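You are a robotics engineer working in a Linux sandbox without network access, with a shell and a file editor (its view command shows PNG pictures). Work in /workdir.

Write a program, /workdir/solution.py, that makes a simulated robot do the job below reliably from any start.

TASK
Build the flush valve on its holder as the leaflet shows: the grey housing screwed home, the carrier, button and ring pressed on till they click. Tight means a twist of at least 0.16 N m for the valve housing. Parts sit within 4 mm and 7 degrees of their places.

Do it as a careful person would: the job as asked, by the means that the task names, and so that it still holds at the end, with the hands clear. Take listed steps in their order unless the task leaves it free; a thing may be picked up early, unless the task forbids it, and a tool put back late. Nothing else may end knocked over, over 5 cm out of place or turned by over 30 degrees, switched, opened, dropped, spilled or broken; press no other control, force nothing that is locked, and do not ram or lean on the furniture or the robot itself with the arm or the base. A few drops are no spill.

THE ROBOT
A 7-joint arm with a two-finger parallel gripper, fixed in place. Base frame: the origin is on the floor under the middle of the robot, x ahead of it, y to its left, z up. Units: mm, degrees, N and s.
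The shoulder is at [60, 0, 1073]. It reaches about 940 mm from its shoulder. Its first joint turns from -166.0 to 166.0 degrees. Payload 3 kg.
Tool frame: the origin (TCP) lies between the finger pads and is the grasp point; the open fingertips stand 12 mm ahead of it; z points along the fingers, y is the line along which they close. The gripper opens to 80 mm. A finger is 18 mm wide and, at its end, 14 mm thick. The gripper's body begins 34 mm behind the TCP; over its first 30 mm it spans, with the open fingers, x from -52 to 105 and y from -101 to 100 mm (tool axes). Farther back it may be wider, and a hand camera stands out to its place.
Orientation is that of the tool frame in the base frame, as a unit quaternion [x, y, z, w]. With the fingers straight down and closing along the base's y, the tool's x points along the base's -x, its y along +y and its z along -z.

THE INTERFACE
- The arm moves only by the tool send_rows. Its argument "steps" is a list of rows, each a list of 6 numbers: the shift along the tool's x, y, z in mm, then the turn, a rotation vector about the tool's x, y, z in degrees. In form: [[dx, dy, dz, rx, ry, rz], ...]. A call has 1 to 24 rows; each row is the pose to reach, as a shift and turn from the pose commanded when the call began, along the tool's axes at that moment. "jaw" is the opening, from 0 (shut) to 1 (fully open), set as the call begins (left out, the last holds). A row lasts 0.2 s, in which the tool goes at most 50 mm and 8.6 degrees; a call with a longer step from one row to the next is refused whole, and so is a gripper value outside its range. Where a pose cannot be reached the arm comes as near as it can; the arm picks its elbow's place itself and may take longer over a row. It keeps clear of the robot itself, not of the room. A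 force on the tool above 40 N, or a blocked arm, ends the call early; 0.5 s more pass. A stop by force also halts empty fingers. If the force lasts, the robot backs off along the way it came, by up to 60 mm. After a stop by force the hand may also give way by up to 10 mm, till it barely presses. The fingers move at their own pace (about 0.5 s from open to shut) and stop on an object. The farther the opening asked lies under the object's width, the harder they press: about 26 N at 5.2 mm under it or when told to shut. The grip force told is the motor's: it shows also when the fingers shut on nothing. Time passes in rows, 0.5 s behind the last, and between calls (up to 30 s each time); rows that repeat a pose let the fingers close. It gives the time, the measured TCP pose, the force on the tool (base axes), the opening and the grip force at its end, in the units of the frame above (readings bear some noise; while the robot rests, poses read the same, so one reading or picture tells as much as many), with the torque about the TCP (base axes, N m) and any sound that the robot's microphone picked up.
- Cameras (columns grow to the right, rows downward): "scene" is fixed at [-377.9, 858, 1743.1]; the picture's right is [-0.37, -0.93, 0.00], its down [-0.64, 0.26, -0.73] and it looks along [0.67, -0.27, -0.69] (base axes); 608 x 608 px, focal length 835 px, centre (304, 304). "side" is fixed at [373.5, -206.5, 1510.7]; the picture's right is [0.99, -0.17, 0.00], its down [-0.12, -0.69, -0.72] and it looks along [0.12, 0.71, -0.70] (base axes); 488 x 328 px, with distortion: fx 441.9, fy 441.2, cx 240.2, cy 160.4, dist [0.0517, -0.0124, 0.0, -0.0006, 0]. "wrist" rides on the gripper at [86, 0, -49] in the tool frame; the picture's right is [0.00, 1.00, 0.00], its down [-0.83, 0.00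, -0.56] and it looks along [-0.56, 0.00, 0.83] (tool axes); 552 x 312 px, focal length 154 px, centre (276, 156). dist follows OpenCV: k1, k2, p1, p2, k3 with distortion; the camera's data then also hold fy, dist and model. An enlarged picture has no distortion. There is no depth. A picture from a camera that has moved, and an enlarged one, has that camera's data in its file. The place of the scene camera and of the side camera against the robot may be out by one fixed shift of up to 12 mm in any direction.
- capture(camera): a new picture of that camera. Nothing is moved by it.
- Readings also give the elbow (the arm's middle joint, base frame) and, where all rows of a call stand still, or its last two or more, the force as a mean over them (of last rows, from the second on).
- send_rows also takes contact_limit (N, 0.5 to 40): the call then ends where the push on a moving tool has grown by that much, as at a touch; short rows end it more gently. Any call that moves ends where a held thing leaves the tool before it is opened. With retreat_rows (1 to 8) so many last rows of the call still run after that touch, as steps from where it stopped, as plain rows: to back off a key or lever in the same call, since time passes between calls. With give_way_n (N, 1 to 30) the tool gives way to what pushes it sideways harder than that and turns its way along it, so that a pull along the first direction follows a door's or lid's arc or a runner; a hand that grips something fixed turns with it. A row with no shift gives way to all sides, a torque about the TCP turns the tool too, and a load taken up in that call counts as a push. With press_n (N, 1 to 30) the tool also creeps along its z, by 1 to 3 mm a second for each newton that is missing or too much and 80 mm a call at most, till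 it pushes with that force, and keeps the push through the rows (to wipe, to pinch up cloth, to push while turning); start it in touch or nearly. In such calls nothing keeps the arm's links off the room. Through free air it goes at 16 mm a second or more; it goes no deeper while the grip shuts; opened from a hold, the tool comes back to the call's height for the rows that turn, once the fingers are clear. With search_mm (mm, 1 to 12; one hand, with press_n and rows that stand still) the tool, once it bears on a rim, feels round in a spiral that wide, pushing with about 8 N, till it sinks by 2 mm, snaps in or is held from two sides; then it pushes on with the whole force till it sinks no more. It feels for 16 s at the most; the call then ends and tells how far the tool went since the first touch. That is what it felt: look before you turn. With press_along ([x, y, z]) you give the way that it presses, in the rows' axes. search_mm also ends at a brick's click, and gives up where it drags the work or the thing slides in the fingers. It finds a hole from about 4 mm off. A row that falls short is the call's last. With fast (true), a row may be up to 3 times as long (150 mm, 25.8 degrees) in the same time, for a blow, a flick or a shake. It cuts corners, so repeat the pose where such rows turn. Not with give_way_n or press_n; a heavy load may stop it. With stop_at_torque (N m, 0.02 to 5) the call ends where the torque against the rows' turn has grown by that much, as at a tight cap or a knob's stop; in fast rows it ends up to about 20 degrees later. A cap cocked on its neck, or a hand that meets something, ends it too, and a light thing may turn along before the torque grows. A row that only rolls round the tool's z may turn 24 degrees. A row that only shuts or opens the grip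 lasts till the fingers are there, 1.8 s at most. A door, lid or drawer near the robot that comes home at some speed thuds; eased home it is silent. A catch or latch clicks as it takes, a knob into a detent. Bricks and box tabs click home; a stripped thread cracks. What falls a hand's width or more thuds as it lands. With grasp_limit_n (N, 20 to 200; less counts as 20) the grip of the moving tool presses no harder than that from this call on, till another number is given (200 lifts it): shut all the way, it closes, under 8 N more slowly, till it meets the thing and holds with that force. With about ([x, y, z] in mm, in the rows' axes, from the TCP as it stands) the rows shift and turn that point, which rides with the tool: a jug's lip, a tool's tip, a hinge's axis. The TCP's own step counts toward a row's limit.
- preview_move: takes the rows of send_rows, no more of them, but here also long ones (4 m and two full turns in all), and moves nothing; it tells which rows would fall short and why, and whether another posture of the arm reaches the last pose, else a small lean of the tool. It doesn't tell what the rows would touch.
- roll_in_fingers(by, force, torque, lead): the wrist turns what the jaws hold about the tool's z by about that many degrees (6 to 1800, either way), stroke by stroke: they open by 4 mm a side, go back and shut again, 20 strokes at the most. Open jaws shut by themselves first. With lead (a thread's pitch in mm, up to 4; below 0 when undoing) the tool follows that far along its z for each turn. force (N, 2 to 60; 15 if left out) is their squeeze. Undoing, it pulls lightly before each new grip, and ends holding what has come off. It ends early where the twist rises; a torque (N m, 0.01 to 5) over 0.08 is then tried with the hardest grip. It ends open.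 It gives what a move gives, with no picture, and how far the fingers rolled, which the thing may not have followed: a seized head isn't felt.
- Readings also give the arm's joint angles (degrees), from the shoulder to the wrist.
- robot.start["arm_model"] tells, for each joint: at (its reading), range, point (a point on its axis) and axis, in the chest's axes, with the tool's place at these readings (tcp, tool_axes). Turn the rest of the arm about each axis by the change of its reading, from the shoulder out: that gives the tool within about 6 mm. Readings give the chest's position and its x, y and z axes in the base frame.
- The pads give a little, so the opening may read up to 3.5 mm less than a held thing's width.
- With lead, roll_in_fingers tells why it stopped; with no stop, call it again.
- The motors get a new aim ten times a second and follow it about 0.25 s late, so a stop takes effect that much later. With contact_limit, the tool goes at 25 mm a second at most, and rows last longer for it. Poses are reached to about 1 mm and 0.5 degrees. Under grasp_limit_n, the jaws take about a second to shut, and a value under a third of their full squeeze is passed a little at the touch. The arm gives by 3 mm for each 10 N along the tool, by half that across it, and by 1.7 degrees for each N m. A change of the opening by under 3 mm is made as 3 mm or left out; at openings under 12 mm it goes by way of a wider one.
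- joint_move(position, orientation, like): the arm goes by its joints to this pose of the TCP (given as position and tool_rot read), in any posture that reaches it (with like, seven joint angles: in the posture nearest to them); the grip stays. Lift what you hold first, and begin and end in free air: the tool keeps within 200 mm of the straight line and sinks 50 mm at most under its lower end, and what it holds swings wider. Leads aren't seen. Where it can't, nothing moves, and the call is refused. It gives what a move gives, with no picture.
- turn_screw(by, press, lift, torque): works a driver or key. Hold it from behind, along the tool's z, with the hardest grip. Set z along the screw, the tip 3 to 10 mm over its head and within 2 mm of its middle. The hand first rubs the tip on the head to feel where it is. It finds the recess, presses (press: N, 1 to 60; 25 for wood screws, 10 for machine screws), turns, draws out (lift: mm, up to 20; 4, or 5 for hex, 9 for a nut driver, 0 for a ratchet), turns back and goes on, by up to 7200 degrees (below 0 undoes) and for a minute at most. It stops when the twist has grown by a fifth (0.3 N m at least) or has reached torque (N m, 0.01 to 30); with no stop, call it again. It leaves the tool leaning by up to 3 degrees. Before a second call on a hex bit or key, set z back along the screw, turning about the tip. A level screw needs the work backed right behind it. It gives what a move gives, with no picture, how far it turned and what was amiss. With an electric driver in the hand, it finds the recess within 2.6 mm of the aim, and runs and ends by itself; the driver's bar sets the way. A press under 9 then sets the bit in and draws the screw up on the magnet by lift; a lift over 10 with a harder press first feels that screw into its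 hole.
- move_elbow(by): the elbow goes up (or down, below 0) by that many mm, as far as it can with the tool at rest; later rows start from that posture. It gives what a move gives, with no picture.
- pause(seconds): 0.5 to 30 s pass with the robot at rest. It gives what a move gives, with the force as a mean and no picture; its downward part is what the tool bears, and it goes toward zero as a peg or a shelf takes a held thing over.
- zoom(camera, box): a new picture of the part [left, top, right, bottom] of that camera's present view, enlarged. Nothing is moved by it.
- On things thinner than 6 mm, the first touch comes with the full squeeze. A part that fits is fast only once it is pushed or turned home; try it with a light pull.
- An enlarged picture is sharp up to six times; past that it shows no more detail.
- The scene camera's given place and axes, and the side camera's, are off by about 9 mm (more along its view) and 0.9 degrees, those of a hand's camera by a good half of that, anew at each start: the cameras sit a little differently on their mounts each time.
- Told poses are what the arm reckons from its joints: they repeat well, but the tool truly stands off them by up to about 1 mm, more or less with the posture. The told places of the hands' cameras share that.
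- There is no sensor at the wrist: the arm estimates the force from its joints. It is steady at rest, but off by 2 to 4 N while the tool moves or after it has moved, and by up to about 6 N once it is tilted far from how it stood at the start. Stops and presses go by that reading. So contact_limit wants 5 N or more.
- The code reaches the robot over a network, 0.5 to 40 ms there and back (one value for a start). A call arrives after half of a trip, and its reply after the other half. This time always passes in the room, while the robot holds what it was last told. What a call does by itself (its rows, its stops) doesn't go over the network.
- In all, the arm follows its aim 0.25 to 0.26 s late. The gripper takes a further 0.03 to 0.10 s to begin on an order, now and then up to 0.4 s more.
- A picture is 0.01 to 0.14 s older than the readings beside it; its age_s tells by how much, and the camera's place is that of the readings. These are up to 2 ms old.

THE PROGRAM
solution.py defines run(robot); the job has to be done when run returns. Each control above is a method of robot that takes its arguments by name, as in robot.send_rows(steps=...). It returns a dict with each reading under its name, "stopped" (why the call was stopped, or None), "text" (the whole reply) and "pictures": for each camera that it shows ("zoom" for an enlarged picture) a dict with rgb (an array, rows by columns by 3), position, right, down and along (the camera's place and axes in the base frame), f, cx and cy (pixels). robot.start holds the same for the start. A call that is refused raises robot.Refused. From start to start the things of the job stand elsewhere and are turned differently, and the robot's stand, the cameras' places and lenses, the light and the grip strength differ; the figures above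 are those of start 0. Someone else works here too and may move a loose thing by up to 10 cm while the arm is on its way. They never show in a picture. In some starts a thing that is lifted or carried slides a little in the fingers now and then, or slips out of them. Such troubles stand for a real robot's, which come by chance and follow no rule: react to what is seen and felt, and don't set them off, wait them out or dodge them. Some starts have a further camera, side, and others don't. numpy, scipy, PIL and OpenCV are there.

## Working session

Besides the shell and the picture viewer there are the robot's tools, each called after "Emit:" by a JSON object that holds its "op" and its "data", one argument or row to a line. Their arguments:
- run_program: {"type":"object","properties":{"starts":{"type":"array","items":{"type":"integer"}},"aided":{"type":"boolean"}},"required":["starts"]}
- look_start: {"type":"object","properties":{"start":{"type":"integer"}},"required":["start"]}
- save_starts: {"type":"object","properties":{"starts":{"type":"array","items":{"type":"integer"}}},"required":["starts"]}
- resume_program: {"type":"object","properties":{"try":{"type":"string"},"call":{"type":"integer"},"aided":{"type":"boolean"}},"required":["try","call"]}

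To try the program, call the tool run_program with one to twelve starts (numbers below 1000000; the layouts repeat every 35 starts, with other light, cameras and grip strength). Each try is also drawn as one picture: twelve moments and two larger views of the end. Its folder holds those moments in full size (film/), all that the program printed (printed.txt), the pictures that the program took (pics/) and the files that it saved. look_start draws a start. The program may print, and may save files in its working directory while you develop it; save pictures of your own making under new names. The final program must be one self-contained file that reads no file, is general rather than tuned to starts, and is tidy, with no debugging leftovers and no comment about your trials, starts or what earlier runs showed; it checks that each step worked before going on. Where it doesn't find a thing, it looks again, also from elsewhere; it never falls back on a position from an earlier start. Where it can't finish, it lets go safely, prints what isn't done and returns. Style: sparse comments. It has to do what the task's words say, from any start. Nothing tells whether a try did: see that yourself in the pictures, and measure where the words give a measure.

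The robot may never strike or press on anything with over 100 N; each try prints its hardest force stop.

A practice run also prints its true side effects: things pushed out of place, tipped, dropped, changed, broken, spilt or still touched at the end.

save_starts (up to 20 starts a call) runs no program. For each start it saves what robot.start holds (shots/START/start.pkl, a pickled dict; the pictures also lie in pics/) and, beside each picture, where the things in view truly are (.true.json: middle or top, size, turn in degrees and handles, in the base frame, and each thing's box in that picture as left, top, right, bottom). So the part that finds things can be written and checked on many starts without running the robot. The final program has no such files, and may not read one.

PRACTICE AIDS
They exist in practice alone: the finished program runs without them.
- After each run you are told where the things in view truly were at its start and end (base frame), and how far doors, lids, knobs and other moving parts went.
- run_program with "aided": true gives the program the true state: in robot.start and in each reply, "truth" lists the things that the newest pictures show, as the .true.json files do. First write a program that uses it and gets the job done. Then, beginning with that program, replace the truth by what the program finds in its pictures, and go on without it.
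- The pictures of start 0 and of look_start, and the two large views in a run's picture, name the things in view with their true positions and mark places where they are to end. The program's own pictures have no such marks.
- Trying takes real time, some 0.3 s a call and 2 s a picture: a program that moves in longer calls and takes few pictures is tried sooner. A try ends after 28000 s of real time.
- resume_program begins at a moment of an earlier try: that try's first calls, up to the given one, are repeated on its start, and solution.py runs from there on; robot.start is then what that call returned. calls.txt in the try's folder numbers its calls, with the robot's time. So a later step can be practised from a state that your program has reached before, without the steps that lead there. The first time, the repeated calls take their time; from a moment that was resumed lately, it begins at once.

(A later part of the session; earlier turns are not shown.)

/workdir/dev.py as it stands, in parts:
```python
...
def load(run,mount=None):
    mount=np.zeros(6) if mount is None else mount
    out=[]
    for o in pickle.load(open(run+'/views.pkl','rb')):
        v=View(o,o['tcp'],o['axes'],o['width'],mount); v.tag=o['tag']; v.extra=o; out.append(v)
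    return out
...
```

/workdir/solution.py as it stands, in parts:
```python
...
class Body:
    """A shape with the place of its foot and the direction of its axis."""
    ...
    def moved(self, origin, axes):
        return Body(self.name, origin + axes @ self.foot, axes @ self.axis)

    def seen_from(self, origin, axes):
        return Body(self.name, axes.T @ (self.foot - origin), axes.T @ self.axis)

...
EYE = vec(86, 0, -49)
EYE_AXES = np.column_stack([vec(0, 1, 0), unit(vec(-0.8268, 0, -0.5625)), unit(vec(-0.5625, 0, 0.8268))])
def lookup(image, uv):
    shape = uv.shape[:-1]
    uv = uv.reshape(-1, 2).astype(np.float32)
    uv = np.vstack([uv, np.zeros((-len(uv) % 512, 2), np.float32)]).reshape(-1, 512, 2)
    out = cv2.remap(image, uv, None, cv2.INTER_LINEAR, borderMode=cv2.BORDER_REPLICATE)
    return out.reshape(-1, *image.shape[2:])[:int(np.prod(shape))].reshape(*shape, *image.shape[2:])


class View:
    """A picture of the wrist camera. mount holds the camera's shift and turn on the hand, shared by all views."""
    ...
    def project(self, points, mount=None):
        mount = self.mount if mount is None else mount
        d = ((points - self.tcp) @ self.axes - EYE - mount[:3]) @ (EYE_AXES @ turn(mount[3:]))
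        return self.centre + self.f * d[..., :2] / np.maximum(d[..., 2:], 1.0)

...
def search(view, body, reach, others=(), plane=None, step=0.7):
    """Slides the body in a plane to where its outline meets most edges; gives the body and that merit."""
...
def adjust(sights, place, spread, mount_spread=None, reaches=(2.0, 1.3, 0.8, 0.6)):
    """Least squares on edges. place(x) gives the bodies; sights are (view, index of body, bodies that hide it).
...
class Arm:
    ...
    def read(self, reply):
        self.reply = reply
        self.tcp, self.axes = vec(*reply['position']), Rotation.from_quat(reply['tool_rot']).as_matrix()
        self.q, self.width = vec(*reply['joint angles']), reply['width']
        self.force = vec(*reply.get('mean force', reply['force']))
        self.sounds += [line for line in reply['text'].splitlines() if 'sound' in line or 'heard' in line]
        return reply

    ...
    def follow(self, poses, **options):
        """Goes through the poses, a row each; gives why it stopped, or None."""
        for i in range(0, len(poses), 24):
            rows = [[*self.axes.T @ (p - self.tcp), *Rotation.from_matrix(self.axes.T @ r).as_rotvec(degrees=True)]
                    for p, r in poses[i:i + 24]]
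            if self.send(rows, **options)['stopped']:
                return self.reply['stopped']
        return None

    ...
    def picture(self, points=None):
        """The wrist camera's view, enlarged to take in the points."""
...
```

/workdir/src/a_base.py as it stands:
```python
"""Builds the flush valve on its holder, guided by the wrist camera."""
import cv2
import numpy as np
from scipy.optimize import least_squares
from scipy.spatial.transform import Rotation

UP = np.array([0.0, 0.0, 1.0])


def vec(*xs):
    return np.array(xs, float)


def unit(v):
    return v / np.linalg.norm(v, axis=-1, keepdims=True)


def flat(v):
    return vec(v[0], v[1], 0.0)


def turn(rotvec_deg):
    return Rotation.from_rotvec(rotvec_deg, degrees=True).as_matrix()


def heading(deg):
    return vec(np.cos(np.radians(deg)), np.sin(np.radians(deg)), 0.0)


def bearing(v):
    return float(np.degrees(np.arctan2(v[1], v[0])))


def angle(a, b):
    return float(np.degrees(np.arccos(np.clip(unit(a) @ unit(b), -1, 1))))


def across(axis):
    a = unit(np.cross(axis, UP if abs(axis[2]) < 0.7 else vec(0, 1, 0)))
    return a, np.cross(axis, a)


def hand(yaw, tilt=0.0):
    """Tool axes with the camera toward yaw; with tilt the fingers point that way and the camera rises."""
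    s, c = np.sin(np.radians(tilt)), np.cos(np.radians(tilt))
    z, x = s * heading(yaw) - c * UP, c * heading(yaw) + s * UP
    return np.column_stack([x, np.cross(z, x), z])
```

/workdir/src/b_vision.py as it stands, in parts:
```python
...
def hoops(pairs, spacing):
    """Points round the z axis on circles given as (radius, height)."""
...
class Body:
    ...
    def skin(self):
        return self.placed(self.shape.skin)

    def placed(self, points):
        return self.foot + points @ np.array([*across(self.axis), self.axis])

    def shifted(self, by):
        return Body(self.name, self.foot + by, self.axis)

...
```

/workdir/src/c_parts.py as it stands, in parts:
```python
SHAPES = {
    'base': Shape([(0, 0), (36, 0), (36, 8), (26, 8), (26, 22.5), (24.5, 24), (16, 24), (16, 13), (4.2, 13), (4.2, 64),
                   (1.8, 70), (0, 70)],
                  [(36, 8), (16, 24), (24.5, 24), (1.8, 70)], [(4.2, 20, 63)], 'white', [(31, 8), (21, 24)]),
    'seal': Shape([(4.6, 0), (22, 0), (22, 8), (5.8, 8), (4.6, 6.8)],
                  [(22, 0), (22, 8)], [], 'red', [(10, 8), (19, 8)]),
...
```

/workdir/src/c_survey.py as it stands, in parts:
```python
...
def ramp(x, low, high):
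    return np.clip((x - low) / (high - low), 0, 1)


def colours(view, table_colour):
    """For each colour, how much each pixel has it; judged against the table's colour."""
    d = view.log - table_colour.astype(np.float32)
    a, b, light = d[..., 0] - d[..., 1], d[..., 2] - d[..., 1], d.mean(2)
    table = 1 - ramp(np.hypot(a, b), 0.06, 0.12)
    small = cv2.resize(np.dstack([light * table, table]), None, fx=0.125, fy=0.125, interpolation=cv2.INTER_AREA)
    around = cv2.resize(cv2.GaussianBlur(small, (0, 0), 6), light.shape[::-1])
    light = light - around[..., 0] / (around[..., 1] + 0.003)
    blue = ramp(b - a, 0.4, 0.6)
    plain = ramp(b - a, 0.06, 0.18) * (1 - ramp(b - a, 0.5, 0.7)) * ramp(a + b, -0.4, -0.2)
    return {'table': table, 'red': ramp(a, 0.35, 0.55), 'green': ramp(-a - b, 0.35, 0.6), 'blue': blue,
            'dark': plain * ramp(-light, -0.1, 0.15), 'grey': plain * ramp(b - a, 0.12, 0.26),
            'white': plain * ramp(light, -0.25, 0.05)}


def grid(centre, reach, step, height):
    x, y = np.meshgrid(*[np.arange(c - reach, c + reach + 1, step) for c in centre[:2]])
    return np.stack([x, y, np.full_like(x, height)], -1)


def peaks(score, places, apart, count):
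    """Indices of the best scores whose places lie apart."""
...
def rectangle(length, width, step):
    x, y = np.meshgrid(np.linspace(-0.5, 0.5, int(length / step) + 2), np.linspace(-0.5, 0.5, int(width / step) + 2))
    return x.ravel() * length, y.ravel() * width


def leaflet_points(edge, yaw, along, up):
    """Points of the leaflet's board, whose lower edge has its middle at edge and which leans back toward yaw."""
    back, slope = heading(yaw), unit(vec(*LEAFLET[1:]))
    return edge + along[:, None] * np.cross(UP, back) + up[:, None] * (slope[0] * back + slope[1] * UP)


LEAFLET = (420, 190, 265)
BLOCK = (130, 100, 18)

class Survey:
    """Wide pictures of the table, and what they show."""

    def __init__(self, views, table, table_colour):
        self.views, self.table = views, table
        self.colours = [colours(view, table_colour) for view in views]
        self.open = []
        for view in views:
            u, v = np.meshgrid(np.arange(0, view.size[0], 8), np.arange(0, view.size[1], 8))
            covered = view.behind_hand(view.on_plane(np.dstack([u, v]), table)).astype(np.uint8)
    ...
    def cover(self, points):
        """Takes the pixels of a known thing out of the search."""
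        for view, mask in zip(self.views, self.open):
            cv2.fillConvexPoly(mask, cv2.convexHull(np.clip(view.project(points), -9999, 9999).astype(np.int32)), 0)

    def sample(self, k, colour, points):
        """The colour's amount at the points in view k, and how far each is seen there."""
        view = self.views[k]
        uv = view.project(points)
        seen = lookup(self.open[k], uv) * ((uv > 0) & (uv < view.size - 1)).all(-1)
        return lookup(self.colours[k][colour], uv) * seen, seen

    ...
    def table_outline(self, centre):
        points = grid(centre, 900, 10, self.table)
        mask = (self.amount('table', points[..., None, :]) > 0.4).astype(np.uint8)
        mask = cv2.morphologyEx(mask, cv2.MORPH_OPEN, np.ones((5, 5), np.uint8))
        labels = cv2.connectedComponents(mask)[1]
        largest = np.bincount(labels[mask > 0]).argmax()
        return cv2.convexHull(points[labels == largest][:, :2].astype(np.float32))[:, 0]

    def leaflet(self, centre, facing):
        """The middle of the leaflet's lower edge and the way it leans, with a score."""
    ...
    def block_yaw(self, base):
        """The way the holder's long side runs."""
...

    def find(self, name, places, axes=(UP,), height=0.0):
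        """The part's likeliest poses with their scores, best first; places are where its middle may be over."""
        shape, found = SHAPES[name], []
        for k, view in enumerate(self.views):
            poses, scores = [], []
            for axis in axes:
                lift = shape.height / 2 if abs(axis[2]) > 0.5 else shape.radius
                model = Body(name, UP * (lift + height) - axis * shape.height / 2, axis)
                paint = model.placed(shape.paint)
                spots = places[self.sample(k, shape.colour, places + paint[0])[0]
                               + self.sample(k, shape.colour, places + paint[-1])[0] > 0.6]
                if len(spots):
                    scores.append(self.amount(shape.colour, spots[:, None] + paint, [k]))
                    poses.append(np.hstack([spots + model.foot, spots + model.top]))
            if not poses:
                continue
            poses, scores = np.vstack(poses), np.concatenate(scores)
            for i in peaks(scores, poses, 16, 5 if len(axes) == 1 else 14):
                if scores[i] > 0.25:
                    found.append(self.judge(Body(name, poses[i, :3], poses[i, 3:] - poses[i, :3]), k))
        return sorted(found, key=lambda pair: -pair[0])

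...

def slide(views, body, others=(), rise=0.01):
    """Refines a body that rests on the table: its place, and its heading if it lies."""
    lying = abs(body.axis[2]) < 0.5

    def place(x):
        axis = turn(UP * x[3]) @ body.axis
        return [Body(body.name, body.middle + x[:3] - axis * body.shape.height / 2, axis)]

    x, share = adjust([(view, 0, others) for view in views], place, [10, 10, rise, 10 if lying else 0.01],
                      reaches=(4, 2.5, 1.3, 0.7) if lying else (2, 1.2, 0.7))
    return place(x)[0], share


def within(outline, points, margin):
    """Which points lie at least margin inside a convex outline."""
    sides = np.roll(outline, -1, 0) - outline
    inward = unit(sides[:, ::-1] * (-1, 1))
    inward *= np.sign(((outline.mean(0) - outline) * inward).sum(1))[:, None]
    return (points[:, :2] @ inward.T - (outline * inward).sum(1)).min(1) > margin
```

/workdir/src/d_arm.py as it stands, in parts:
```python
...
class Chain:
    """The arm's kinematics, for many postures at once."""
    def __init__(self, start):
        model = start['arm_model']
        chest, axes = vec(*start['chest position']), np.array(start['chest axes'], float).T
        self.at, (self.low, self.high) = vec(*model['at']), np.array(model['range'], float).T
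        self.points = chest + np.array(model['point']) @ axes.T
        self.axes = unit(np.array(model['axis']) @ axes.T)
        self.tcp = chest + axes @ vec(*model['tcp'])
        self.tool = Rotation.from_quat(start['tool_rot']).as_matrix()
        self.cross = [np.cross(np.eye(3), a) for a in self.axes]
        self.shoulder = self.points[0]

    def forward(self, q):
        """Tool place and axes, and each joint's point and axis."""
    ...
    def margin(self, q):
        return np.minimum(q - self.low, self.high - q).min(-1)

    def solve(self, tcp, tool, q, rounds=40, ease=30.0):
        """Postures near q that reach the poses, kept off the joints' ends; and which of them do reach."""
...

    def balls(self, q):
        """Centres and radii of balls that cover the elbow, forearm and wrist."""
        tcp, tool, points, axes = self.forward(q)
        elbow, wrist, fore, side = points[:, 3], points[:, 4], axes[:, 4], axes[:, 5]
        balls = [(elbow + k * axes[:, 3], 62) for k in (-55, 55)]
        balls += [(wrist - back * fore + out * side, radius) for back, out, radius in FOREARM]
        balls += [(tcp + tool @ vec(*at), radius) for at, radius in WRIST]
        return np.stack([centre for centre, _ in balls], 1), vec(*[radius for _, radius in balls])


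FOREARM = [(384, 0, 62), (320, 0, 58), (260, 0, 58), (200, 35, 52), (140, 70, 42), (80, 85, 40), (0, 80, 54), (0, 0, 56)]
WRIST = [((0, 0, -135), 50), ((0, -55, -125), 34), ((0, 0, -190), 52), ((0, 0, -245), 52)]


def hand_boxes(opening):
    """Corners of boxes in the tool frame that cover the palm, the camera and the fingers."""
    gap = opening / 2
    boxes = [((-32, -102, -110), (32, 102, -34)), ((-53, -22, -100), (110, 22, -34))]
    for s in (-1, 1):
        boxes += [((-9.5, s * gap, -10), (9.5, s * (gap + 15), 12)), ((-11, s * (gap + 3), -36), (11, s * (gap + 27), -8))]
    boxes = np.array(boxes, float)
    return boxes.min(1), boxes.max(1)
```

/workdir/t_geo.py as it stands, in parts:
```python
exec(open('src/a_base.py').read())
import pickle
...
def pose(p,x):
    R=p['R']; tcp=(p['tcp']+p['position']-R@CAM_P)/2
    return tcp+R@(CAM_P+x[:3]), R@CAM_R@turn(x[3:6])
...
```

View /workdir/v/a.png

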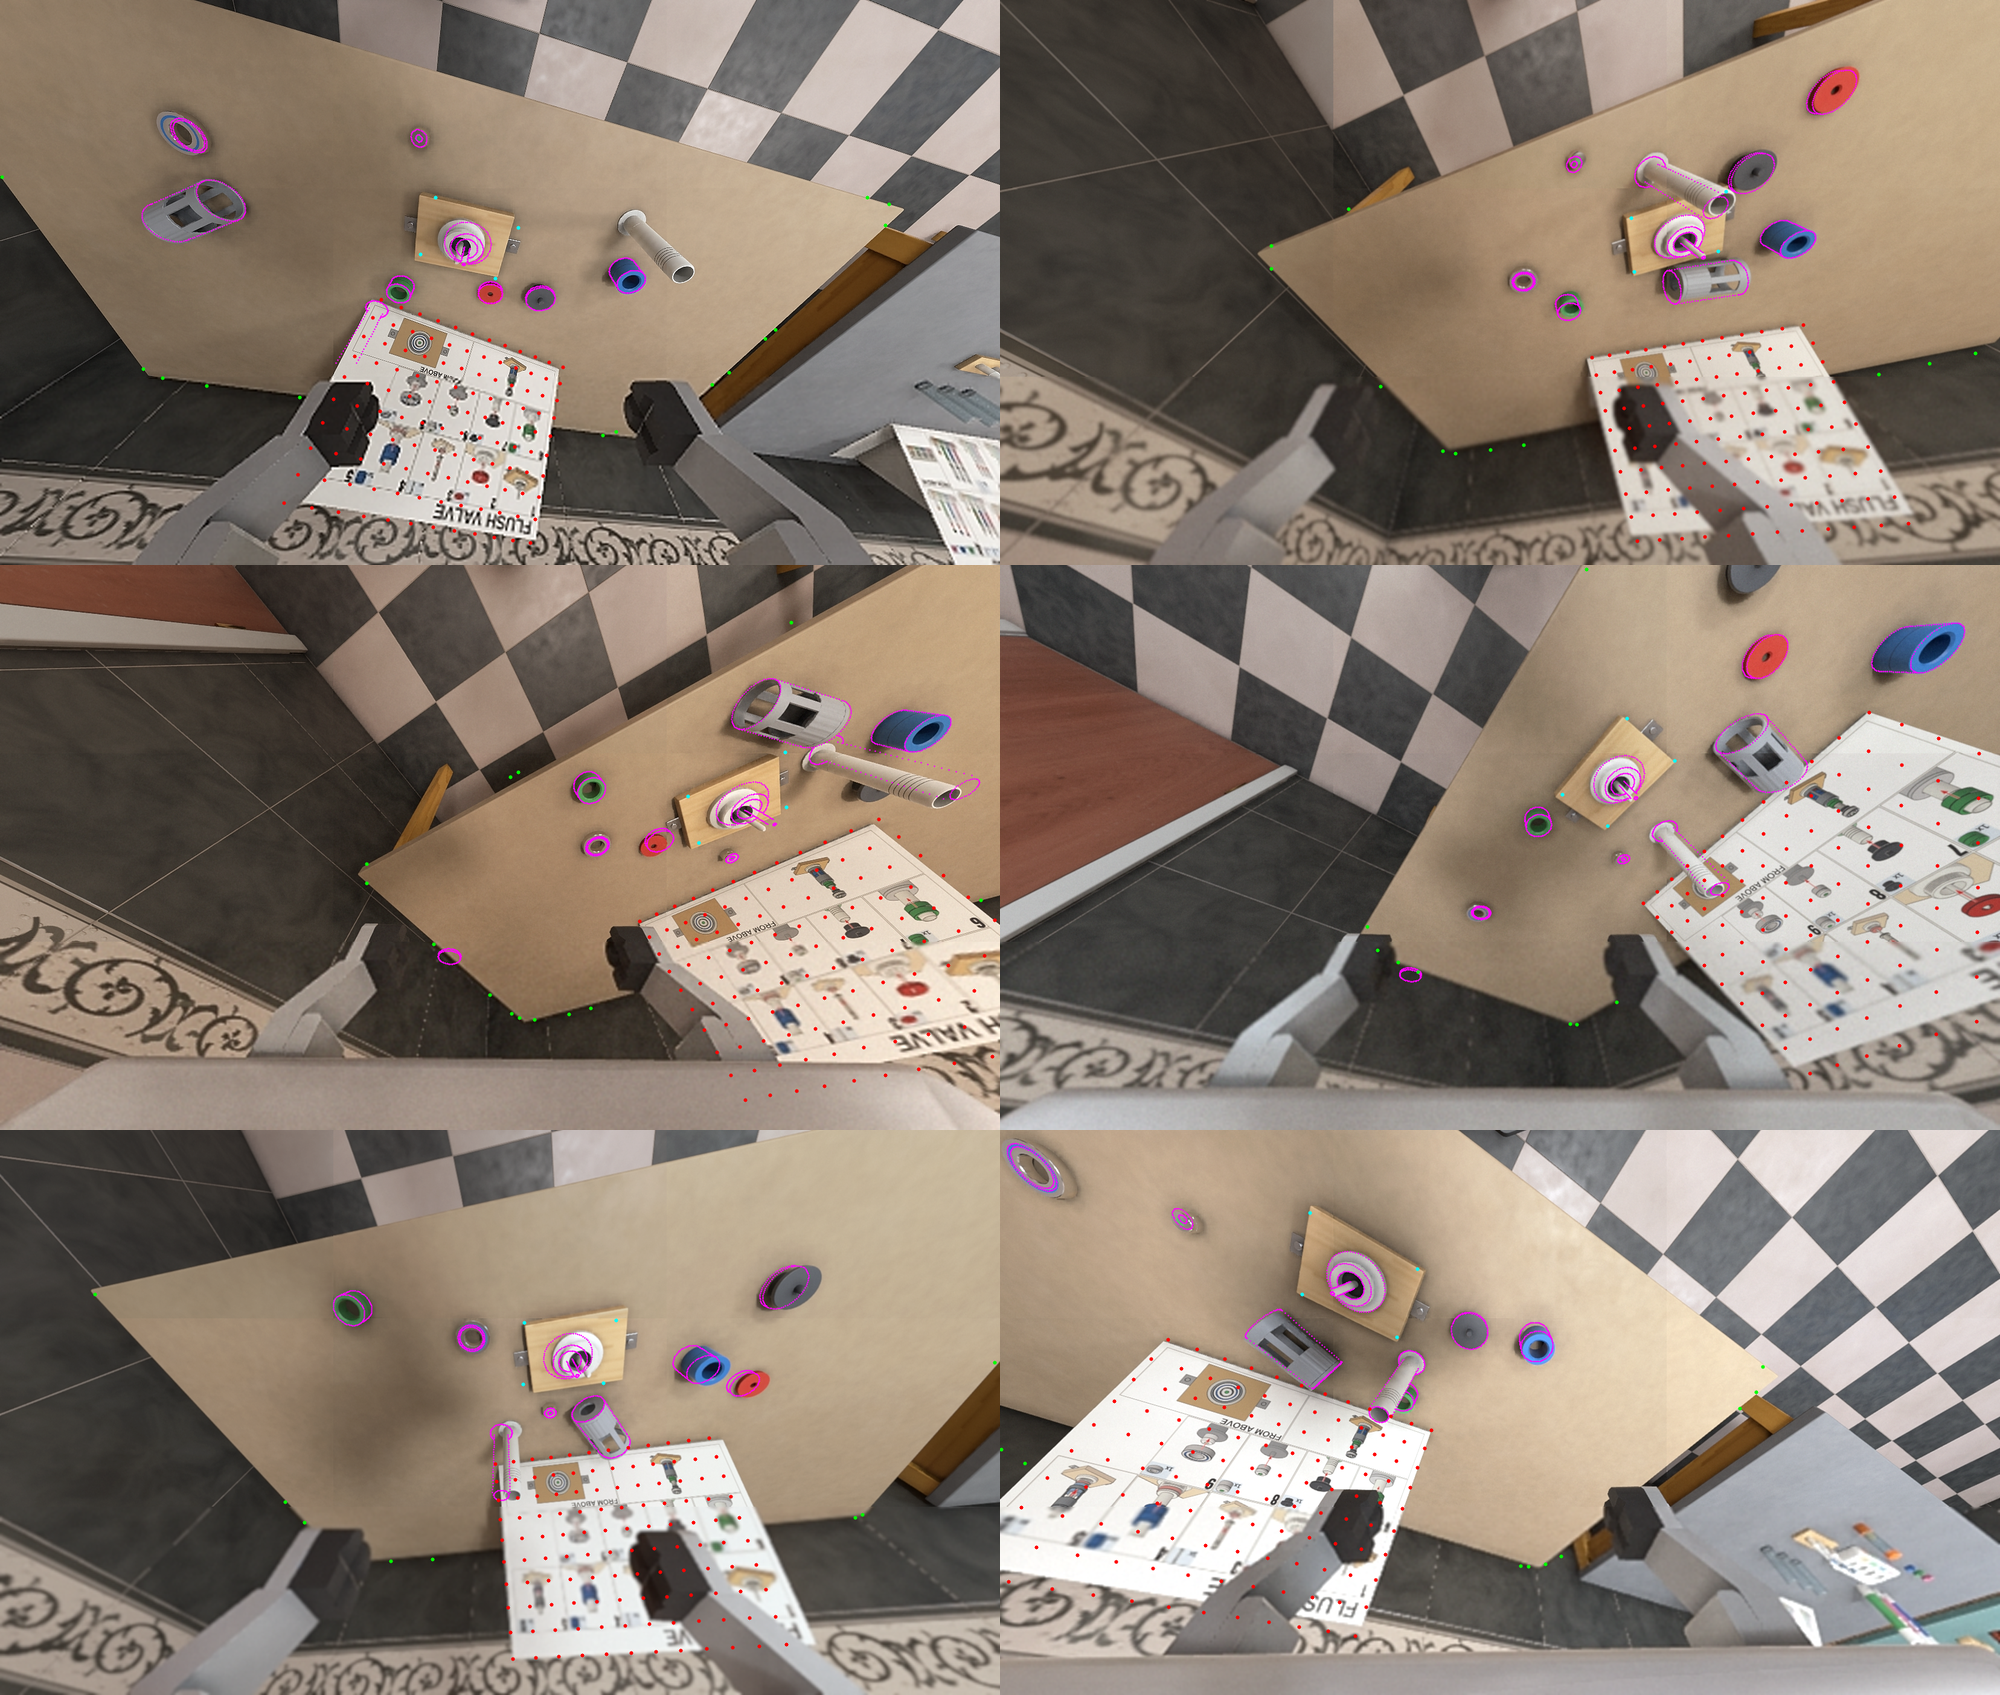

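```bash
cd /workdir && python3 - <<'EOF'
s=open('src/c_survey.py').read()
old=s[s.index('    def find(self, name'):s.index('def slide(')]
new='''    def contrast(self, k, model, spots):
        """For the model moved to each spot: how far it has its colour in view k, and its surroundings do not."""
        shape = model.shape
        ray = unit(spots + model.middle - self.views[k].eye)
        side = unit(np.cross(model.axis, ray) + 1e-6)
        fore = np.cross(ray, side)
        half = shape.height / 2 * np.abs(fore @ model.axis)[:, None]
        end = half + shape.radius * np.abs(ray @ model.axis)[:, None] + 7
        beside = [s * (shape.radius + 7) * side + t * half * fore for s in (-1, 1) for t in (-0.7, 0, 0.7)]
        beside = (spots + model.middle)[:, None] + np.stack(beside + [end * fore, -end * fore], 1)
        return (self.amount(shape.colour, spots[:, None] + model.placed(shape.paint), [k])
                * (1 - self.amount(shape.colour, beside, [k])) ** 2)

    def find(self, name, places, axes=(UP,)):
        """The part's likeliest poses with their scores, best first; its middle is over one of the places."""
        shape, found = SHAPES[name], []
        for k in range(len(self.views)):
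            poses, scores = [np.zeros((0, 6))], [np.zeros(0)]
            for axis in axes:
                lift = shape.height / 2 if abs(axis[2]) > 0.5 else shape.radius
                model = Body(name, UP * lift - axis * shape.height / 2, axis)
                probes = model.placed(shape.paint[::len(shape.paint) // 3])
                spots = places[self.amount(shape.colour, places[:, None] + probes, [k]) > 0.2]
                if len(spots):
                    scores.append(self.contrast(k, model, spots))
                    poses.append(np.hstack([spots + model.foot, spots + model.top]))
            poses, scores = np.vstack(poses), np.concatenate(scores)
            for i in peaks(scores, poses, 20, 4 if len(axes) == 1 else 8):
                if scores[i] > 0.12:
                    found.append(self.judge(Body(name, poses[i, :3], poses[i, 3:] - poses[i, :3]), k))
        return sorted(found, key=lambda pair: -pair[0])

    def judge(self, body, k):
        """Settles the body on the edges of view k, and scores it by edges and colour in all views that show it."""
        body = slide([self.views[k]], search(self.views[k], body, 7, step=1.4)[0])[0]
        scores = []
        for i, view in enumerate(self.views):
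            here, merit = search(view, body, 3)
            amount, seen = self.sample(i, body.shape.colour, here.placed(body.shape.paint))
            if seen.mean() > 0.7 or i == k:
                scores.append(max(merit, 0) * np.sqrt(amount.mean()))
        return (max(scores) + np.mean(scores)) / 2, body


def right_way_round(view, housing):
    """The housing, with its foot at the end that has the windows."""
    toward = view.eye - housing.middle
    toward = unit(toward - (toward @ housing.axis) * housing.axis)
    phi = np.linspace(-0.9, 0.9, 60)[:, None]
    wall = housing.shape.radius * (np.cos(phi) * toward + np.sin(phi) * np.cross(housing.axis, toward))
    lower, upper = (np.mean([np.abs(np.diff(lookup(view.log, view.project(housing.at(h) + wall)), axis=0)).sum()
                             for h in heights]) for heights in (range(22, 42, 3), range(60, 80, 3)))
    return housing if lower > upper else Body(housing.name, housing.top, -housing.axis)


'''
s=s.replace(old,new)
s=s.replace("BLOCK = (130, 100, 18)","BLOCK = (140, 110, 18)")
s=s.replace("plain = ramp(b - a, 0.06, 0.18)","plain = ramp(b - a, 0.04, 0.14)")
open('src/c_survey.py','w').write(s)

s=open('src/a_base.py').read()
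s=s.replace("from scipy.optimize import least_squares\n","from scipy.spatial import cKDTree\n")
s=s.replace('''def across(axis):''','''def swing(a, b):
    """The shortest turn that takes direction a to direction b."""
    return turn(unit(np.cross(a, b) + 1e-9) * angle(a, b))


def across(axis):''')
open('src/a_base.py','w').write(s)

s=open('src/d_arm.py').read()
s=s[:s.index('    def balls(self, q):')].rstrip()+'''

    def balls(self, q):
        """Centres and radii of balls that cover the elbow, forearm and wrist."""
        tcp, tool, points, axes = self.forward(q)
        balls = [(points[:, 3] + out * axes[:, 3], 62) for out in (-55, 55)]
        balls += [(points[:, 4] - back * axes[:, 4] + out * axes[:, 5], radius) for back, out, radius in FOREARM]
        balls += [(tcp - back * tool[..., 2], radius) for back, radius in WRIST]
        return np.stack([centre for centre, _ in balls], 1), vec(*[radius for _, radius in balls])

    def seeds(self, tcp):
        toward = bearing(tcp - self.shoulder)
        return np.array([[toward - 0.8 * q3, 30, q3, 95, q5, 60, q7]
                         for q3 in (0, -35, 35) for q5 in (0, -85, 85) for q7 in (-160, -45, 70)], float)


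FOREARM = [(384, 0, 62), (320, 0, 58), (260, 0, 58), (200, 35, 52), (140, 70, 42), (80, 85, 40), (0, 80, 54), (0, 0, 56)]
WRIST = [(135, 48), (165, 50), (200, 58), (245, 52)]


def hand_boxes(opening, load=None):
    """Middles and half sizes of boxes in the tool frame: four for the fingers, then palm, camera, wrist and load."""
    gap, boxes = opening / 2, []
    for s in (-1, 1):
        boxes += [((-9.5, s * gap, -10), (9.5, s * (gap + 15), 12)), ((-11, s * (gap + 3), -36), (11, s * (gap + 27), -8))]
    boxes += [((-27, -103, -110), (27, 103, -34)), ((-54, -20, -105), (110, 20, -34)), ((-34, -92, -155), (34, 0, -100))]
    if load is not None:
        boxes.append((load.skin.min(0), load.skin.max(0)))
    boxes = np.array(boxes, float)
    return boxes.mean(1), np.abs(boxes[:, 1] - boxes[:, 0]) / 2


class Room:
    """What stands on the table, and how clear of it the arm is."""

    def __init__(self, chain):
        self.chain = chain
        self.table = chain.shoulder[2] - 333
        self.fixed, self.loose, self.built = [], {}, {}
        self.unexplored = 165.0

    def cloud(self, *without):
        bodies = [body for body in (*self.loose.values(), *self.built.values()) if body.name not in without]
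        return np.vstack([np.zeros((1, 3)), *self.fixed, *[body.skin for body in bodies]])

    def hand_gaps(self, tcp, tool, boxes, cloud):
        middles, halves = boxes
        gaps = tcp[:, 2:] + tool[:, 2] @ middles.T - np.abs(tool[:, 2]) @ halves.T - self.table - self.unexplored
        gaps[:, :4] += 20 * (self.unexplored == 0)
        gaps = gaps.min(1)
        tree = cKDTree(cloud)
        for i, near in enumerate(tree.query_ball_point(tcp - 50 * tool[..., 2], 200)):
            if near:
                local = (cloud[near] - tcp[i]) @ tool[i]
                out = np.maximum(np.abs(local[:, None] - middles) - halves, 0)
                gaps[i] = min(gaps[i], np.sqrt((out * out).sum(-1).min()))
        return gaps

    def arm_gaps(self, q, cloud):
        centres, radii = self.chain.balls(q)
        gaps = np.minimum(cKDTree(cloud).query(centres)[0], centres[..., 2] - self.table - self.unexplored)
        return (gaps - radii).min(1) - 6

    def gaps(self, q, boxes, cloud):
        return np.minimum(self.hand_gaps(*self.chain.forward(q)[:2], boxes, cloud), self.arm_gaps(q, cloud))

    def choose(self, options, boxes, cloud, now):
        """Of options (cost, poses to pass in turn, ...) the best that is reachable and clear.

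        Gives it with the posture for its first pose, or None."""
        chain = self.chain
        tcp, tool = (np.array([[pose[k] for pose in option[1]] for option in options]) for k in (0, 1))
        gap = self.hand_gaps(tcp.reshape(-1, 3), tool.reshape(-1, 3, 3), boxes, cloud).reshape(len(options), -1).min(1)
        hope = np.minimum(gap, 20) - [option[0] for option in options]
        order = [i for i in np.argsort(-hope) if gap[i] > 5]
        best, best_merit = None, -np.inf
        while order and hope[order[0]] - 3 > best_merit:
            batch, order = order[:16], order[16:]
            q = np.vstack([chain.seeds(tcp[i, -1]) for i in batch])
            index = np.repeat(batch, len(q) // len(batch))
            strain = np.zeros(len(q))
            for k in reversed(range(tcp.shape[1])):
                q, reached = chain.solve(tcp[index, k], tool[index, k], q)
                clear = self.arm_gaps(q, cloud)
                short = np.column_stack([25 - chain.margin(q), 20 - clear, (25 - q[:, 5]) / 2, (50 - q[:, 3]) / 2])
                strain = np.maximum(strain, np.maximum(short, 0).sum(1) + 0.12 * np.abs(q[:, 2]))
                strain[~reached | (clear < 4) | (chain.margin(q) < 3) | (q[:, 3] < 30)] = np.inf
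            merit = hope[index] - strain - 0.02 * np.abs(q - now).max(1)
            if merit.max() > best_merit:
                best, best_merit = (options[index[merit.argmax()]], q[merit.argmax()]), merit.max()
        return best
'''
open('src/d_arm.py','w').write(s)
EOF
cat > src/e_hand.py <<'EOF'


class Mishap(Exception):
    """Something went wrong that looking and trying again may mend."""


def line(p0, r0, p1, r1, step):
    w = Rotation.from_matrix(r0.T @ r1).as_rotvec(degrees=True)
    n = int(max(1, np.ceil(np.linalg.norm(p1 - p0) / step), np.ceil(np.linalg.norm(w) / 7)))
    return [(p0 + (p1 - p0) * k / n, r0 @ turn(w * k / n)) for k in range(1, n + 1)]


class Arm:
    """Moves, readings and pictures. load is the held part, in the tool frame."""

    def __init__(self, robot):
        self.robot, self.chain = robot, Chain(robot.start)
        self.room = Room(self.chain)
        self.mount = np.zeros(6)
        self.load, self.grip, self.sounds = None, 0.0, ''
        self.read(robot.start)

    def read(self, reply):
        self.tcp, self.axes = vec(*reply['position']), Rotation.from_quat(reply['tool_rot']).as_matrix()
        self.q, self.width = vec(*reply['joint angles']), reply['width']
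        self.force = vec(*reply.get('mean force', reply['force']))
        self.sounds += str(reply.get('heard', ''))
        self.stopped = reply['stopped']
        if self.load is not None and (self.width < self.grip - 5 or 'left the tool' in (self.stopped or '')):
            name, self.load = self.load.name, None
            raise Mishap(f'the {LABELS[name]} slipped out of the fingers')
        return self.stopped

    @property
    def held(self):
        return self.load.moved(self.tcp, self.axes)

    def send(self, rows, **options):
        return self.read(self.robot.send_rows(steps=[[float(x) for x in row] for row in rows], **options))

    def follow(self, poses, **options):
        """Goes through the poses, a row each; gives why it stopped, or None."""
        for i in range(0, len(poses), 24):
            rows = [[*self.axes.T @ (p - self.tcp), *Rotation.from_matrix(self.axes.T @ r).as_rotvec(degrees=True)]
                    for p, r in poses[i:i + 24]]
            if self.send(rows, **options):
                return self.stopped
        return None

    def move(self, tcp, axes=None, step=25.0, **options):
        """A straight move that is to meet nothing."""
        if self.follow(line(self.tcp, self.axes, tcp, self.axes if axes is None else axes, step), **options):
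            raise Mishap(f'a move was cut short: {self.stopped}')

    def settle(self, tcp, axes):
        """Moves to the pose and takes out what error is left."""
        for _ in range(4):
            self.move(tcp, axes)
            if np.linalg.norm(self.tcp - tcp) < 0.35:
                break

    def nudge(self, shift):
        return self.send([[*self.axes.T @ shift, 0, 0, 0]] * 3)

    def rest(self):
        self.read(self.robot.pause(seconds=0.5))

    def jaws(self, opening, **options):
        self.load = None
        self.send([[0] * 6] * 2, jaw=float(np.clip(opening / 80, 0, 1)), **options)

    def shut(self, body, **options):
        self.jaws(0, **options)
        self.rest()
        self.load, self.grip = body.seen_from(self.tcp, self.axes), self.width

    def span(self, a, b):
        """Postures from a to b, a row apart."""
        fine = np.linspace(a, b, 60)
        tcp, tool = self.chain.forward(fine)[:2]
        turns = np.degrees(Rotation.from_matrix(tool[1:] @ tool[:-1].transpose(0, 2, 1)).magnitude())
        steps = np.linalg.norm(np.diff(tcp, axis=0), axis=1) / (40 if self.load is None else 22)
        rows = np.r_[0, np.cumsum(np.maximum(np.maximum(steps, turns / 7), np.abs(b - a).max() / 59 / 8) + 1e-9)]
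        return a + (b - a) * np.interp(np.linspace(0, rows[-1], int(rows[-1]) + 2), rows, np.linspace(0, 1, 60))[:, None]

    def travel(self, goal):
        """Up, across and down to the posture, no higher than it takes to clear everything."""
        boxes, cloud = hand_boxes(self.width, self.load), self.room.cloud()
        ends = np.array([self.q, goal])
        tcp, tool = self.chain.forward(ends)[:2]
        least = np.minimum(self.room.gaps(ends, boxes, cloud) - 3, 6)
        routes = []
        for height in np.arange(tcp[:, 2].min(), self.room.table + 520, 25):
            for inward in (0.0, 0.5):
                rise = np.maximum(height - tcp[:, 2:], 0)
                aside = inward * rise * unit((self.chain.shoulder - tcp) * (1, 1, 0))
                high = self.chain.solve(tcp + rise * UP + aside, tool, ends, rounds=20)[0]
                legs = [self.span(self.q, high[0]), self.span(*high), self.span(high[1], goal)]
                up, over, down = (self.room.gaps(leg, boxes, cloud).min() for leg in legs)
                routes.append((min(up - least[0], over - 28, down - least[1]), legs))
                if routes[-1][0] > 0:
                    break
            if routes[-1][0] > 0:
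                break
        spare, legs = max(routes, key=lambda route: route[0])
        if spare < -3:
            raise Mishap('there is no clear way for the arm')
        self.trace(legs[0])
        for i in range(0, len(legs[1]) - 1, 12):
            self.trace(legs[1][i:i + 13], exact=True)
        self.trace(legs[2])

    def trace(self, path, exact=False):
        """Takes the tool along a path of postures; with exact, the elbow too is brought to the last one."""
        if np.abs(path[-1] - path[0]).max() < 0.3:
            return
        tcp, tool = self.chain.forward(path)[:2]
        poses = line(self.tcp, self.axes, tcp[1], tool[1], 45) + list(zip(tcp[2:], tool[2:]))
        if not self.follow(poses) and exact and np.abs(self.q - path[-1]).max() > 12:
            self.read(self.robot.joint_move(position=tcp[-1].tolist(), like=path[-1].tolist(),
                                            orientation=Rotation.from_matrix(tool[-1]).as_quat().tolist()))
        if self.stopped:
            raise Mishap(f'a move was cut short: {self.stopped}')

    def go(self, options, opening=None, without=()):
        """Travels to the first pose of the best option, and gives that option."""
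        opening = self.width if opening is None else opening
        choice = self.room.choose(options, hand_boxes(opening), self.room.cloud(*without), self.q)
        if choice is None:
            raise Mishap('no pose there is within reach and clear')
        if self.load is None and abs(opening - self.width) > 3:
            self.rise_clear(opening)
            self.jaws(opening)
        self.travel(choice[1])
        return choice[0]

    def rise_clear(self, opening):
        """Rises till the fingers have room to go to that opening."""
        lifts = np.arange(0, 200, 10)[:, None] * UP
        tools = np.tile(self.axes, (len(lifts), 1, 1))
        gaps = np.min([self.room.hand_gaps(self.tcp + lifts, tools, hand_boxes(width), self.room.cloud())
                       for width in np.linspace(self.width, opening, 3)], 0)
        if gaps[0] < 5:
            self.move(self.tcp + lifts[np.argmax(gaps > 5)])

    def view(self, picture):
        told = np.column_stack([picture['right'], picture['down'], picture['along']]) @ EYE_AXES.T
        axes = Rotation.from_matrix([told, self.axes]).mean().as_matrix()
        return View(picture, (self.tcp + picture['position'] - axes @ EYE) / 2, axes, self.width, self.mount)

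    def zoom(self, box):
        return self.robot.zoom(camera='wrist', box=[int(round(x)) for x in box])['pictures']['zoom']

    def close_up(self, body, margin, low=0.0):
        """The wrist camera's view, enlarged on the body from the height low up."""
        whole = self.view(self.robot.start['pictures']['wrist'])
        whole.tcp, whole.axes = self.tcp, self.axes
        hull = hoops([(body.shape.radius + margin, h) for h in (low, body.shape.height)], 12)
        uv = np.clip(whole.project(body.placed(hull)), 0, whole.size)
        half = whole.size * np.clip((np.ptp(uv, axis=0) / whole.size).max() + 0.02, 1 / 6, 0.999) / 2
        middle = np.clip((uv.min(0) + uv.max(0)) / 2, half, whole.size - half)
        return self.view(self.zoom([*(middle - half), *(middle + half)]))

    def panorama(self):
        """The whole view at three times the size, put together from enlarged pictures ahead of the fingers."""
        self.rest()
        whole = self.robot.capture(camera='wrist')['pictures']['wrist']
        rows, cols = whole['rgb'].shape[:2]
        rgb = cv2.resize(whole['rgb'], None, fx=3, fy=3, interpolation=cv2.INTER_CUBIC)
        for top in (0, rows):
            for left in (0, cols, 2 * cols):
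                tile = self.zoom(vec(left, top, left + cols, top + rows) / 3)['rgb']
                patch = rgb[top:top + rows, left:left + cols]
                patch[:] = np.clip(cv2.resize(tile, (cols, rows)) * (patch.mean((0, 1)) / tile.mean((0, 1))), 0, 255)
        return self.view({**whole, 'rgb': rgb, **{key: 3 * whole[key] for key in ('f', 'cx', 'cy')}})
EOF
cat >> src/c_parts.py <<'EOF'

LABELS = {'base': 'valve base', 'seal': 'seal', 'pipe': 'overflow pipe', 'blue': 'large float', 'housing': 'housing',
          'green': 'small float', 'carrier': 'carrier', 'button': 'button', 'ring': 'ring'}
EOF
cat > src/f_look.py <<'EOF'


# ---------------------------------------------------------------- knowing the table

def up_to(yaw, reach=180, step=15):
    """Headings round yaw, each with a small cost for straying from it."""
    return [(abs(d) / 10, yaw + d) for d in np.arange(-reach, reach + 1, step)]


class Lookout:
    """Finds the holder, the leaflet and the parts, and learns how the camera sits on the hand."""

    def __init__(self, arm):
        self.arm, self.room = arm, arm.room
        self.sights = []
        self.colour = self.outline = self.board = None

    def toward(self, point):
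        return bearing(point - self.arm.chain.shoulder)

    def out_at(self, toward, radius):
        return flat(self.arm.chain.shoulder) + radius * heading(toward) + self.room.table * UP

    def overview(self, toward, radius=470, turned=0):
        tcp = self.out_at(toward, radius) + 370 * UP
        self.arm.go([(cost, [(tcp, hand(yaw))]) for cost, yaw in up_to(toward + 180 + turned, 30)], 80)
        return self.arm.panorama()

    def places(self, step, margin):
        points = grid(self.arm.chain.shoulder, 1000, step, self.room.table).reshape(-1, 3)
        points = points[np.linalg.norm(points - self.arm.chain.shoulder, axis=1) < 1020]
        return points[within(self.outline, points, margin)]

    def explore(self):
        scene = self.arm.robot.start['pictures']['scene']
        eye, along = vec(*scene['position']), vec(*scene['along'])
        aim = self.toward(eye + along * (self.room.table - eye[2]) / along[2])
        for aside in (0, 25, -25, 60, -60):
            views = [self.overview(aim + aside)]
            base = self.find_holder(views[0], aim + aside)
            if base is not None and self.calibrate(base, HIGH_VIEWS):
                break
        else:
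            raise Mishap('the holder was not found')
        toward = self.toward(self.room.built['base'].foot)
        views += [self.overview(toward + aside) for aside in (-24, 24)]
        self.map_furniture(Survey(views, self.room.table, self.colour), toward)
        self.find_parts(views)
        for toward, radius, turned in self.vantages(self.room.built['base'].foot):
            if len(self.room.loose) == len(ORDER):
                break
            views.append(self.overview(toward, radius, turned))
            self.find_parts(views)
        self.room.unexplored = 0.0
        self.calibrate(self.room.built['base'], CLOSE_VIEWS)

    def vantages(self, point):
        toward = self.toward(point)
        return [(toward + aside, radius, turned) for aside, radius, turned in
                ((8, 640, 0), (-45, 520, 25), (45, 520, -25), (0, 380, 0), (-30, 700, 60), (30, 700, -60))]

    def find_holder(self, view, toward):
        centre = self.out_at(toward, 620)
        self.colour = np.median(lookup(view.log, view.project(grid(centre, 150, 8, centre[2]).reshape(-1, 3))), 0)
        survey = Survey([view], self.room.table, self.colour)
        self.map_furniture(survey, toward)
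        found = survey.find('base', self.places(5, 50) + BLOCK[2] * UP)
        return found[0][1] if found and found[0][0] > 0.5 else None

    def map_furniture(self, survey, toward):
        """The table's outline, the leaflet and, once the base is known, the block under it."""
        centre = self.out_at(toward, 620)
        self.outline = survey.table_outline(centre)
        edge, yaw, score = survey.leaflet(self.out_at(toward, 750), toward)
        self.room.fixed, self.board = [], None
        if score > 0.6:
            height = np.hypot(*LEAFLET[1:])
            along, up = rectangle(LEAFLET[0] + 10, height + 6, 12)
            self.board = leaflet_points(edge, yaw, along, up + height / 2)
            self.room.fixed.append(self.board)
            survey.cover(self.board)
        if 'base' in self.room.built:
            base = self.room.built['base']
            yaw = survey.block_yaw(base)
            for length, width, depth in ((*BLOCK[:2], 0), (*BLOCK[:2], 10), (BLOCK[0] + 44, 24, 12)):
                x, y = rectangle(length, width, 10)
                self.room.fixed.append(base.foot + np.outer(x, heading(yaw)) + np.outer(y, heading(yaw + 90)) - depth * UP)

    def calibrate(self, base, poses):
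        """Looks at the base from several sides; solves for its place and the camera's mount together."""
        first = not self.sights
        for turned, tilt, at in poses:
            options = [(cost + abs(tilt - t) / 2, [(base.at(24) + lift * UP - hand(yaw, t) @ vec(*at), hand(yaw, t))])
                       for cost, yaw in up_to(self.toward(base.foot) + 180 + turned, 60)
                       for t in {tilt, tilt / 2} for lift in (0, 30, 60)]
            self.arm.go([(cost + option[0][0][2] / 8, option) for cost, option in options], 80)
            self.arm.rest()
            view = self.arm.close_up(base, 28 if first else 6)
            seen, merit = search(view, base, 30 if first else 5, self.room.loose.values(), step=1.2)
            if merit > 0.4:
                self.sights.append((view, slide([view], seen, self.room.loose.values())[0]))
        if len(self.sights) < 3:
            self.sights = []
            return False
        views = [view for view, _ in self.sights]
        if first:
            base = self.agree(base)
        x, share = adjust([(view, 0, self.room.loose.values()) for view in views], lambda x: [base.shifted(x)],
                          [20, 20, 20 if len(views) > 4 else 2], [8, 8, 8, 1, 1, 1])
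        self.room.built['base'] = base.shifted(x)
        self.room.table = self.room.built['base'].foot[2] - BLOCK[2]
        for name, body in self.room.loose.items():
            self.room.loose[name] = body.shifted(x[2] * UP)
        return share > 0.6

    def agree(self, base):
        """A first mount and base that put the base where each view alone found it."""
        marks = hoops([(36, 8), (2, 70)], 40)
        spread = vec(30, 30, 2, 8, 8, 8, 1, 1, 1)

        def misses(x):
            return np.concatenate([x / spread] + [
                (view.project(base.shifted(x[:3]).placed(marks), x[3:]) - view.project(seen.placed(marks))).ravel()
                * 200 / view.f for view, seen in self.sights])

        x = least_squares(misses, np.zeros(9), loss='soft_l1').x
        self.arm.mount[:] = x[3:]
        return base.shifted(x[:3])

    def find_parts(self, views, fallen=()):
        """Puts into the room the loose parts that the views show; those fallen may lie any way."""
        survey, room = Survey(views, self.room.table, self.colour), self.room
        for points in [body.skin for body in room.built.values()] + [self.board] * (self.board is not None):
            survey.cover(points)
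        taken = [room.built['base']]
        lying = [heading(h) for h in range(0, 360, 15)]
        for name in ('blue', 'green', 'seal', 'housing', 'pipe', 'carrier', 'ring', 'button'):
            if name in room.built:
                continue
            places = self.places(2.5 if name in ('ring', 'button') else 5, 8)
            for other in taken:
                places = places[np.linalg.norm((places - other.middle)[:, :2], axis=1) > other.shape.radius + 8]
            found = []
            if name != 'housing' or name in fallen:
                found += survey.find(name, places)
            if name == 'housing' or name in fallen:
                found += survey.find(name, places[::1 + (name in ('ring', 'button'))], lying)
            score, body = max(found, key=lambda pair: pair[0], default=(0, None))
            if score > 0.42:
                if name == 'housing':
                    body = right_way_round(min(views, key=lambda v: np.linalg.norm(v.eye - body.middle)), body)
                room.loose[name] = body
                taken.append(body)
                survey.cover(body.skin)


# Views of the base: the camera's heading against facing the robot, the hand's tilt, the base's place in the tool frame.
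HIGH_VIEWS = [(0, 0, (0, 0, 160)), (-85, 0, (60, 0, 160)), (85, 0, (-10, 0, 160)), (160, 0, (50, 30, 160))]
CLOSE_VIEWS = [(160, 35, (20, 0, 90)), (85, 0, (20, 0, 75)), (60, 40, (0, 0, 90)), (0, 0, (0, 0, 75)), (-75, 40, (0, 0, 90))]
ORDER = ['seal', 'pipe', 'blue', 'housing', 'green', 'carrier', 'button', 'ring']
EOF
sed -i 's/^from scipy.spatial import cKDTree/from scipy.optimize import least_squares\nfrom scipy.spatial import cKDTree/' src/a_base.py
sed -i 's/\[a-e\]_/[a-f]_/' dev.py
cat > dbg.py <<'EOF'


import pickle, time, traceback
np.set_printoptions(precision=2,suppress=True,linewidth=200)
SAVE=[]; LOG=open('log.txt','w'); T0=time.time(); STATE={}
def log(*a): print(f"[{STATE.get('t',0):.0f}s {time.time()-T0:.0f}r #{STATE.get('n',0)}]",*a,file=LOG,flush=True)
def keep(tag,v,**kw):
    SAVE.append(dict(tag=tag,rgb=v.rgb,f=v.f,cx=v.centre[0]+.5,cy=v.centre[1]+.5,tcp=v.tcp,axes=v.axes,width=v.width,mount=v.mount.copy(),**kw)); return v
def dump(): pickle.dump(SAVE,open('views.pkl','wb'))
class Spy:
    def __init__(s,r): s.r=r; s.start=r.start; s.Refused=r.Refused
    def __getattr__(s,k):
        f=getattr(s.r,k)
        def g(**kw):
            try: r=f(**kw)
            except Exception as e: log('REFUSED',k,str(e)[:200]); raise
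            STATE['n']=STATE.get('n',0)+1; STATE['t']=r.get('t',STATE.get('t',0))
            if 'truth' in r: STATE['truth']=r['truth']
            if 'position' in r and k not in('zoom','capture'):
                STATE['r']=r
                ex={a:b for a,b in r.items() if a.startswith('out of reach') or a=='heard'}
                if r.get('stopped') or ex or k=='joint_move': log('   !',k,r['position'],r['joint angles'],(r.get('stopped') or '')[:130],str(ex)[:200])
            return r
        return g
_cu=Arm.close_up
def close_up(self,body,margin,low=0.0): return keep(body.name,_cu(self,body,margin,low),foot=body.foot,axis=body.axis,q=self.q,n=STATE.get('n'))
Arm.close_up=close_up
_pa=Arm.panorama
def panorama(self): return keep('pano',_pa(self))
Arm.panorama=panorama
EOF
cat > mk.sh <<'EOF'
#!/bin/bash
# ./mk.sh exp.py : library + debug shim + experiment;  ./mk.sh dev : job + shim;  ./mk.sh final
if [ "$1" = final ]; then cat src/[a-g]_*.py > solution.py
elif [ "$1" = dev ]; then cat src/[a-g]_*.py dbg.py dbg_job.py > solution.py
else cat src/[a-f]_*.py dbg.py $1 > solution.py; fi
python3 -m py_compile solution.py
EOF
cat > exp12.py <<'EOF'
def run(robot):
    a=Arm(Spy(robot)); L=Lookout(a); room=a.room
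    try:
        L.explore(); log('mount',a.mount,'base',room.built['base'].foot,'table',room.table)
        for n,b in room.loose.items(): log(n,b.middle,b.axis)
        pickle.dump(dict(mount=a.mount,base=room.built['base'].foot,loose={n:(b.foot,b.axis) for n,b in room.loose.items()}),open('room.pkl','wb'))
        for n,b in list(room.loose.items()):
            for turned,tilt,at in ((0,0,(0,0,35)),(90,0,(50,0,60)),(170,40,(0,0,45)),(-90,0,(0,0,25)),(-60,55,(0,0,45))):
                c=b.middle+UP*29 if n=='housing' else b.top
                opts=[(cost+abs(tilt-t)/2,[(c-hand(y,t)@vec(*at),hand(y,t))]) for cost,y in up_to(L.toward(b.foot)+180+turned,45) for t in {tilt,tilt/2}]
                try: a.go(opts,80)
                except Mishap as e: log(n,e); continue
                a.rest(); a.close_up(b,4)
    except Exception: log(traceback.format_exc())
    dump()
EOF
./mk.sh exp12.py
```

```text
(no output)
```

Emit:
{"op": "run_program", "data": {
  "starts": [0],
  "aided": true
}}

```text
start 0: the program ran to its end; ended at 380 s after 306 calls; force stops 0; side effects: none; picture: runs/018_start0/film.png
truly, at the start (base frame, mm): valve seal middle [462.0, 628.0, 744.0], turned 140.0 degrees; overflow pipe middle [202.0, 628.0, 815.0], turned 20.0 degrees; large float middle [241.0, 707.0, 760.0], turned -53.0 degrees; small float middle [589.0, 532.0, 753.0], turned 47.0 degrees; valve housing middle [729.0, 275.0, 769.0], turned 79.0 degrees; button carrier middle [386.0, 673.0, 757.0], turned -96.0 degrees; half flush button middle [402.0, 366.0, 749.0], turned -144.0 degrees; full flush ring middle [657.0, 205.0, 746.0], turned 154.0 degrees
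truly, at the end (base frame, mm): valve seal middle [462.0, 628.0, 744.0], turned 140.0 degrees; overflow pipe middle [202.0, 628.0, 815.0], turned 20.0 degrees; large float middle [241.0, 707.0, 760.0], turned -53.0 degrees; small float middle [589.0, 532.0, 753.0], turned 47.0 degrees; valve housing middle [702.0, 381.0, 770.0], turned -158.0 degrees; button carrier middle [386.0, 673.0, 757.0], turned -96.0 degrees; half flush button middle [402.0, 366.0, 749.0], turned -144.0 degrees; full flush ring middle [657.0, 205.0, 746.0], turned 154.0 degrees; flush valve leaflet middle [633.0, 755.0, 873.0], turned -60.0 degrees
```

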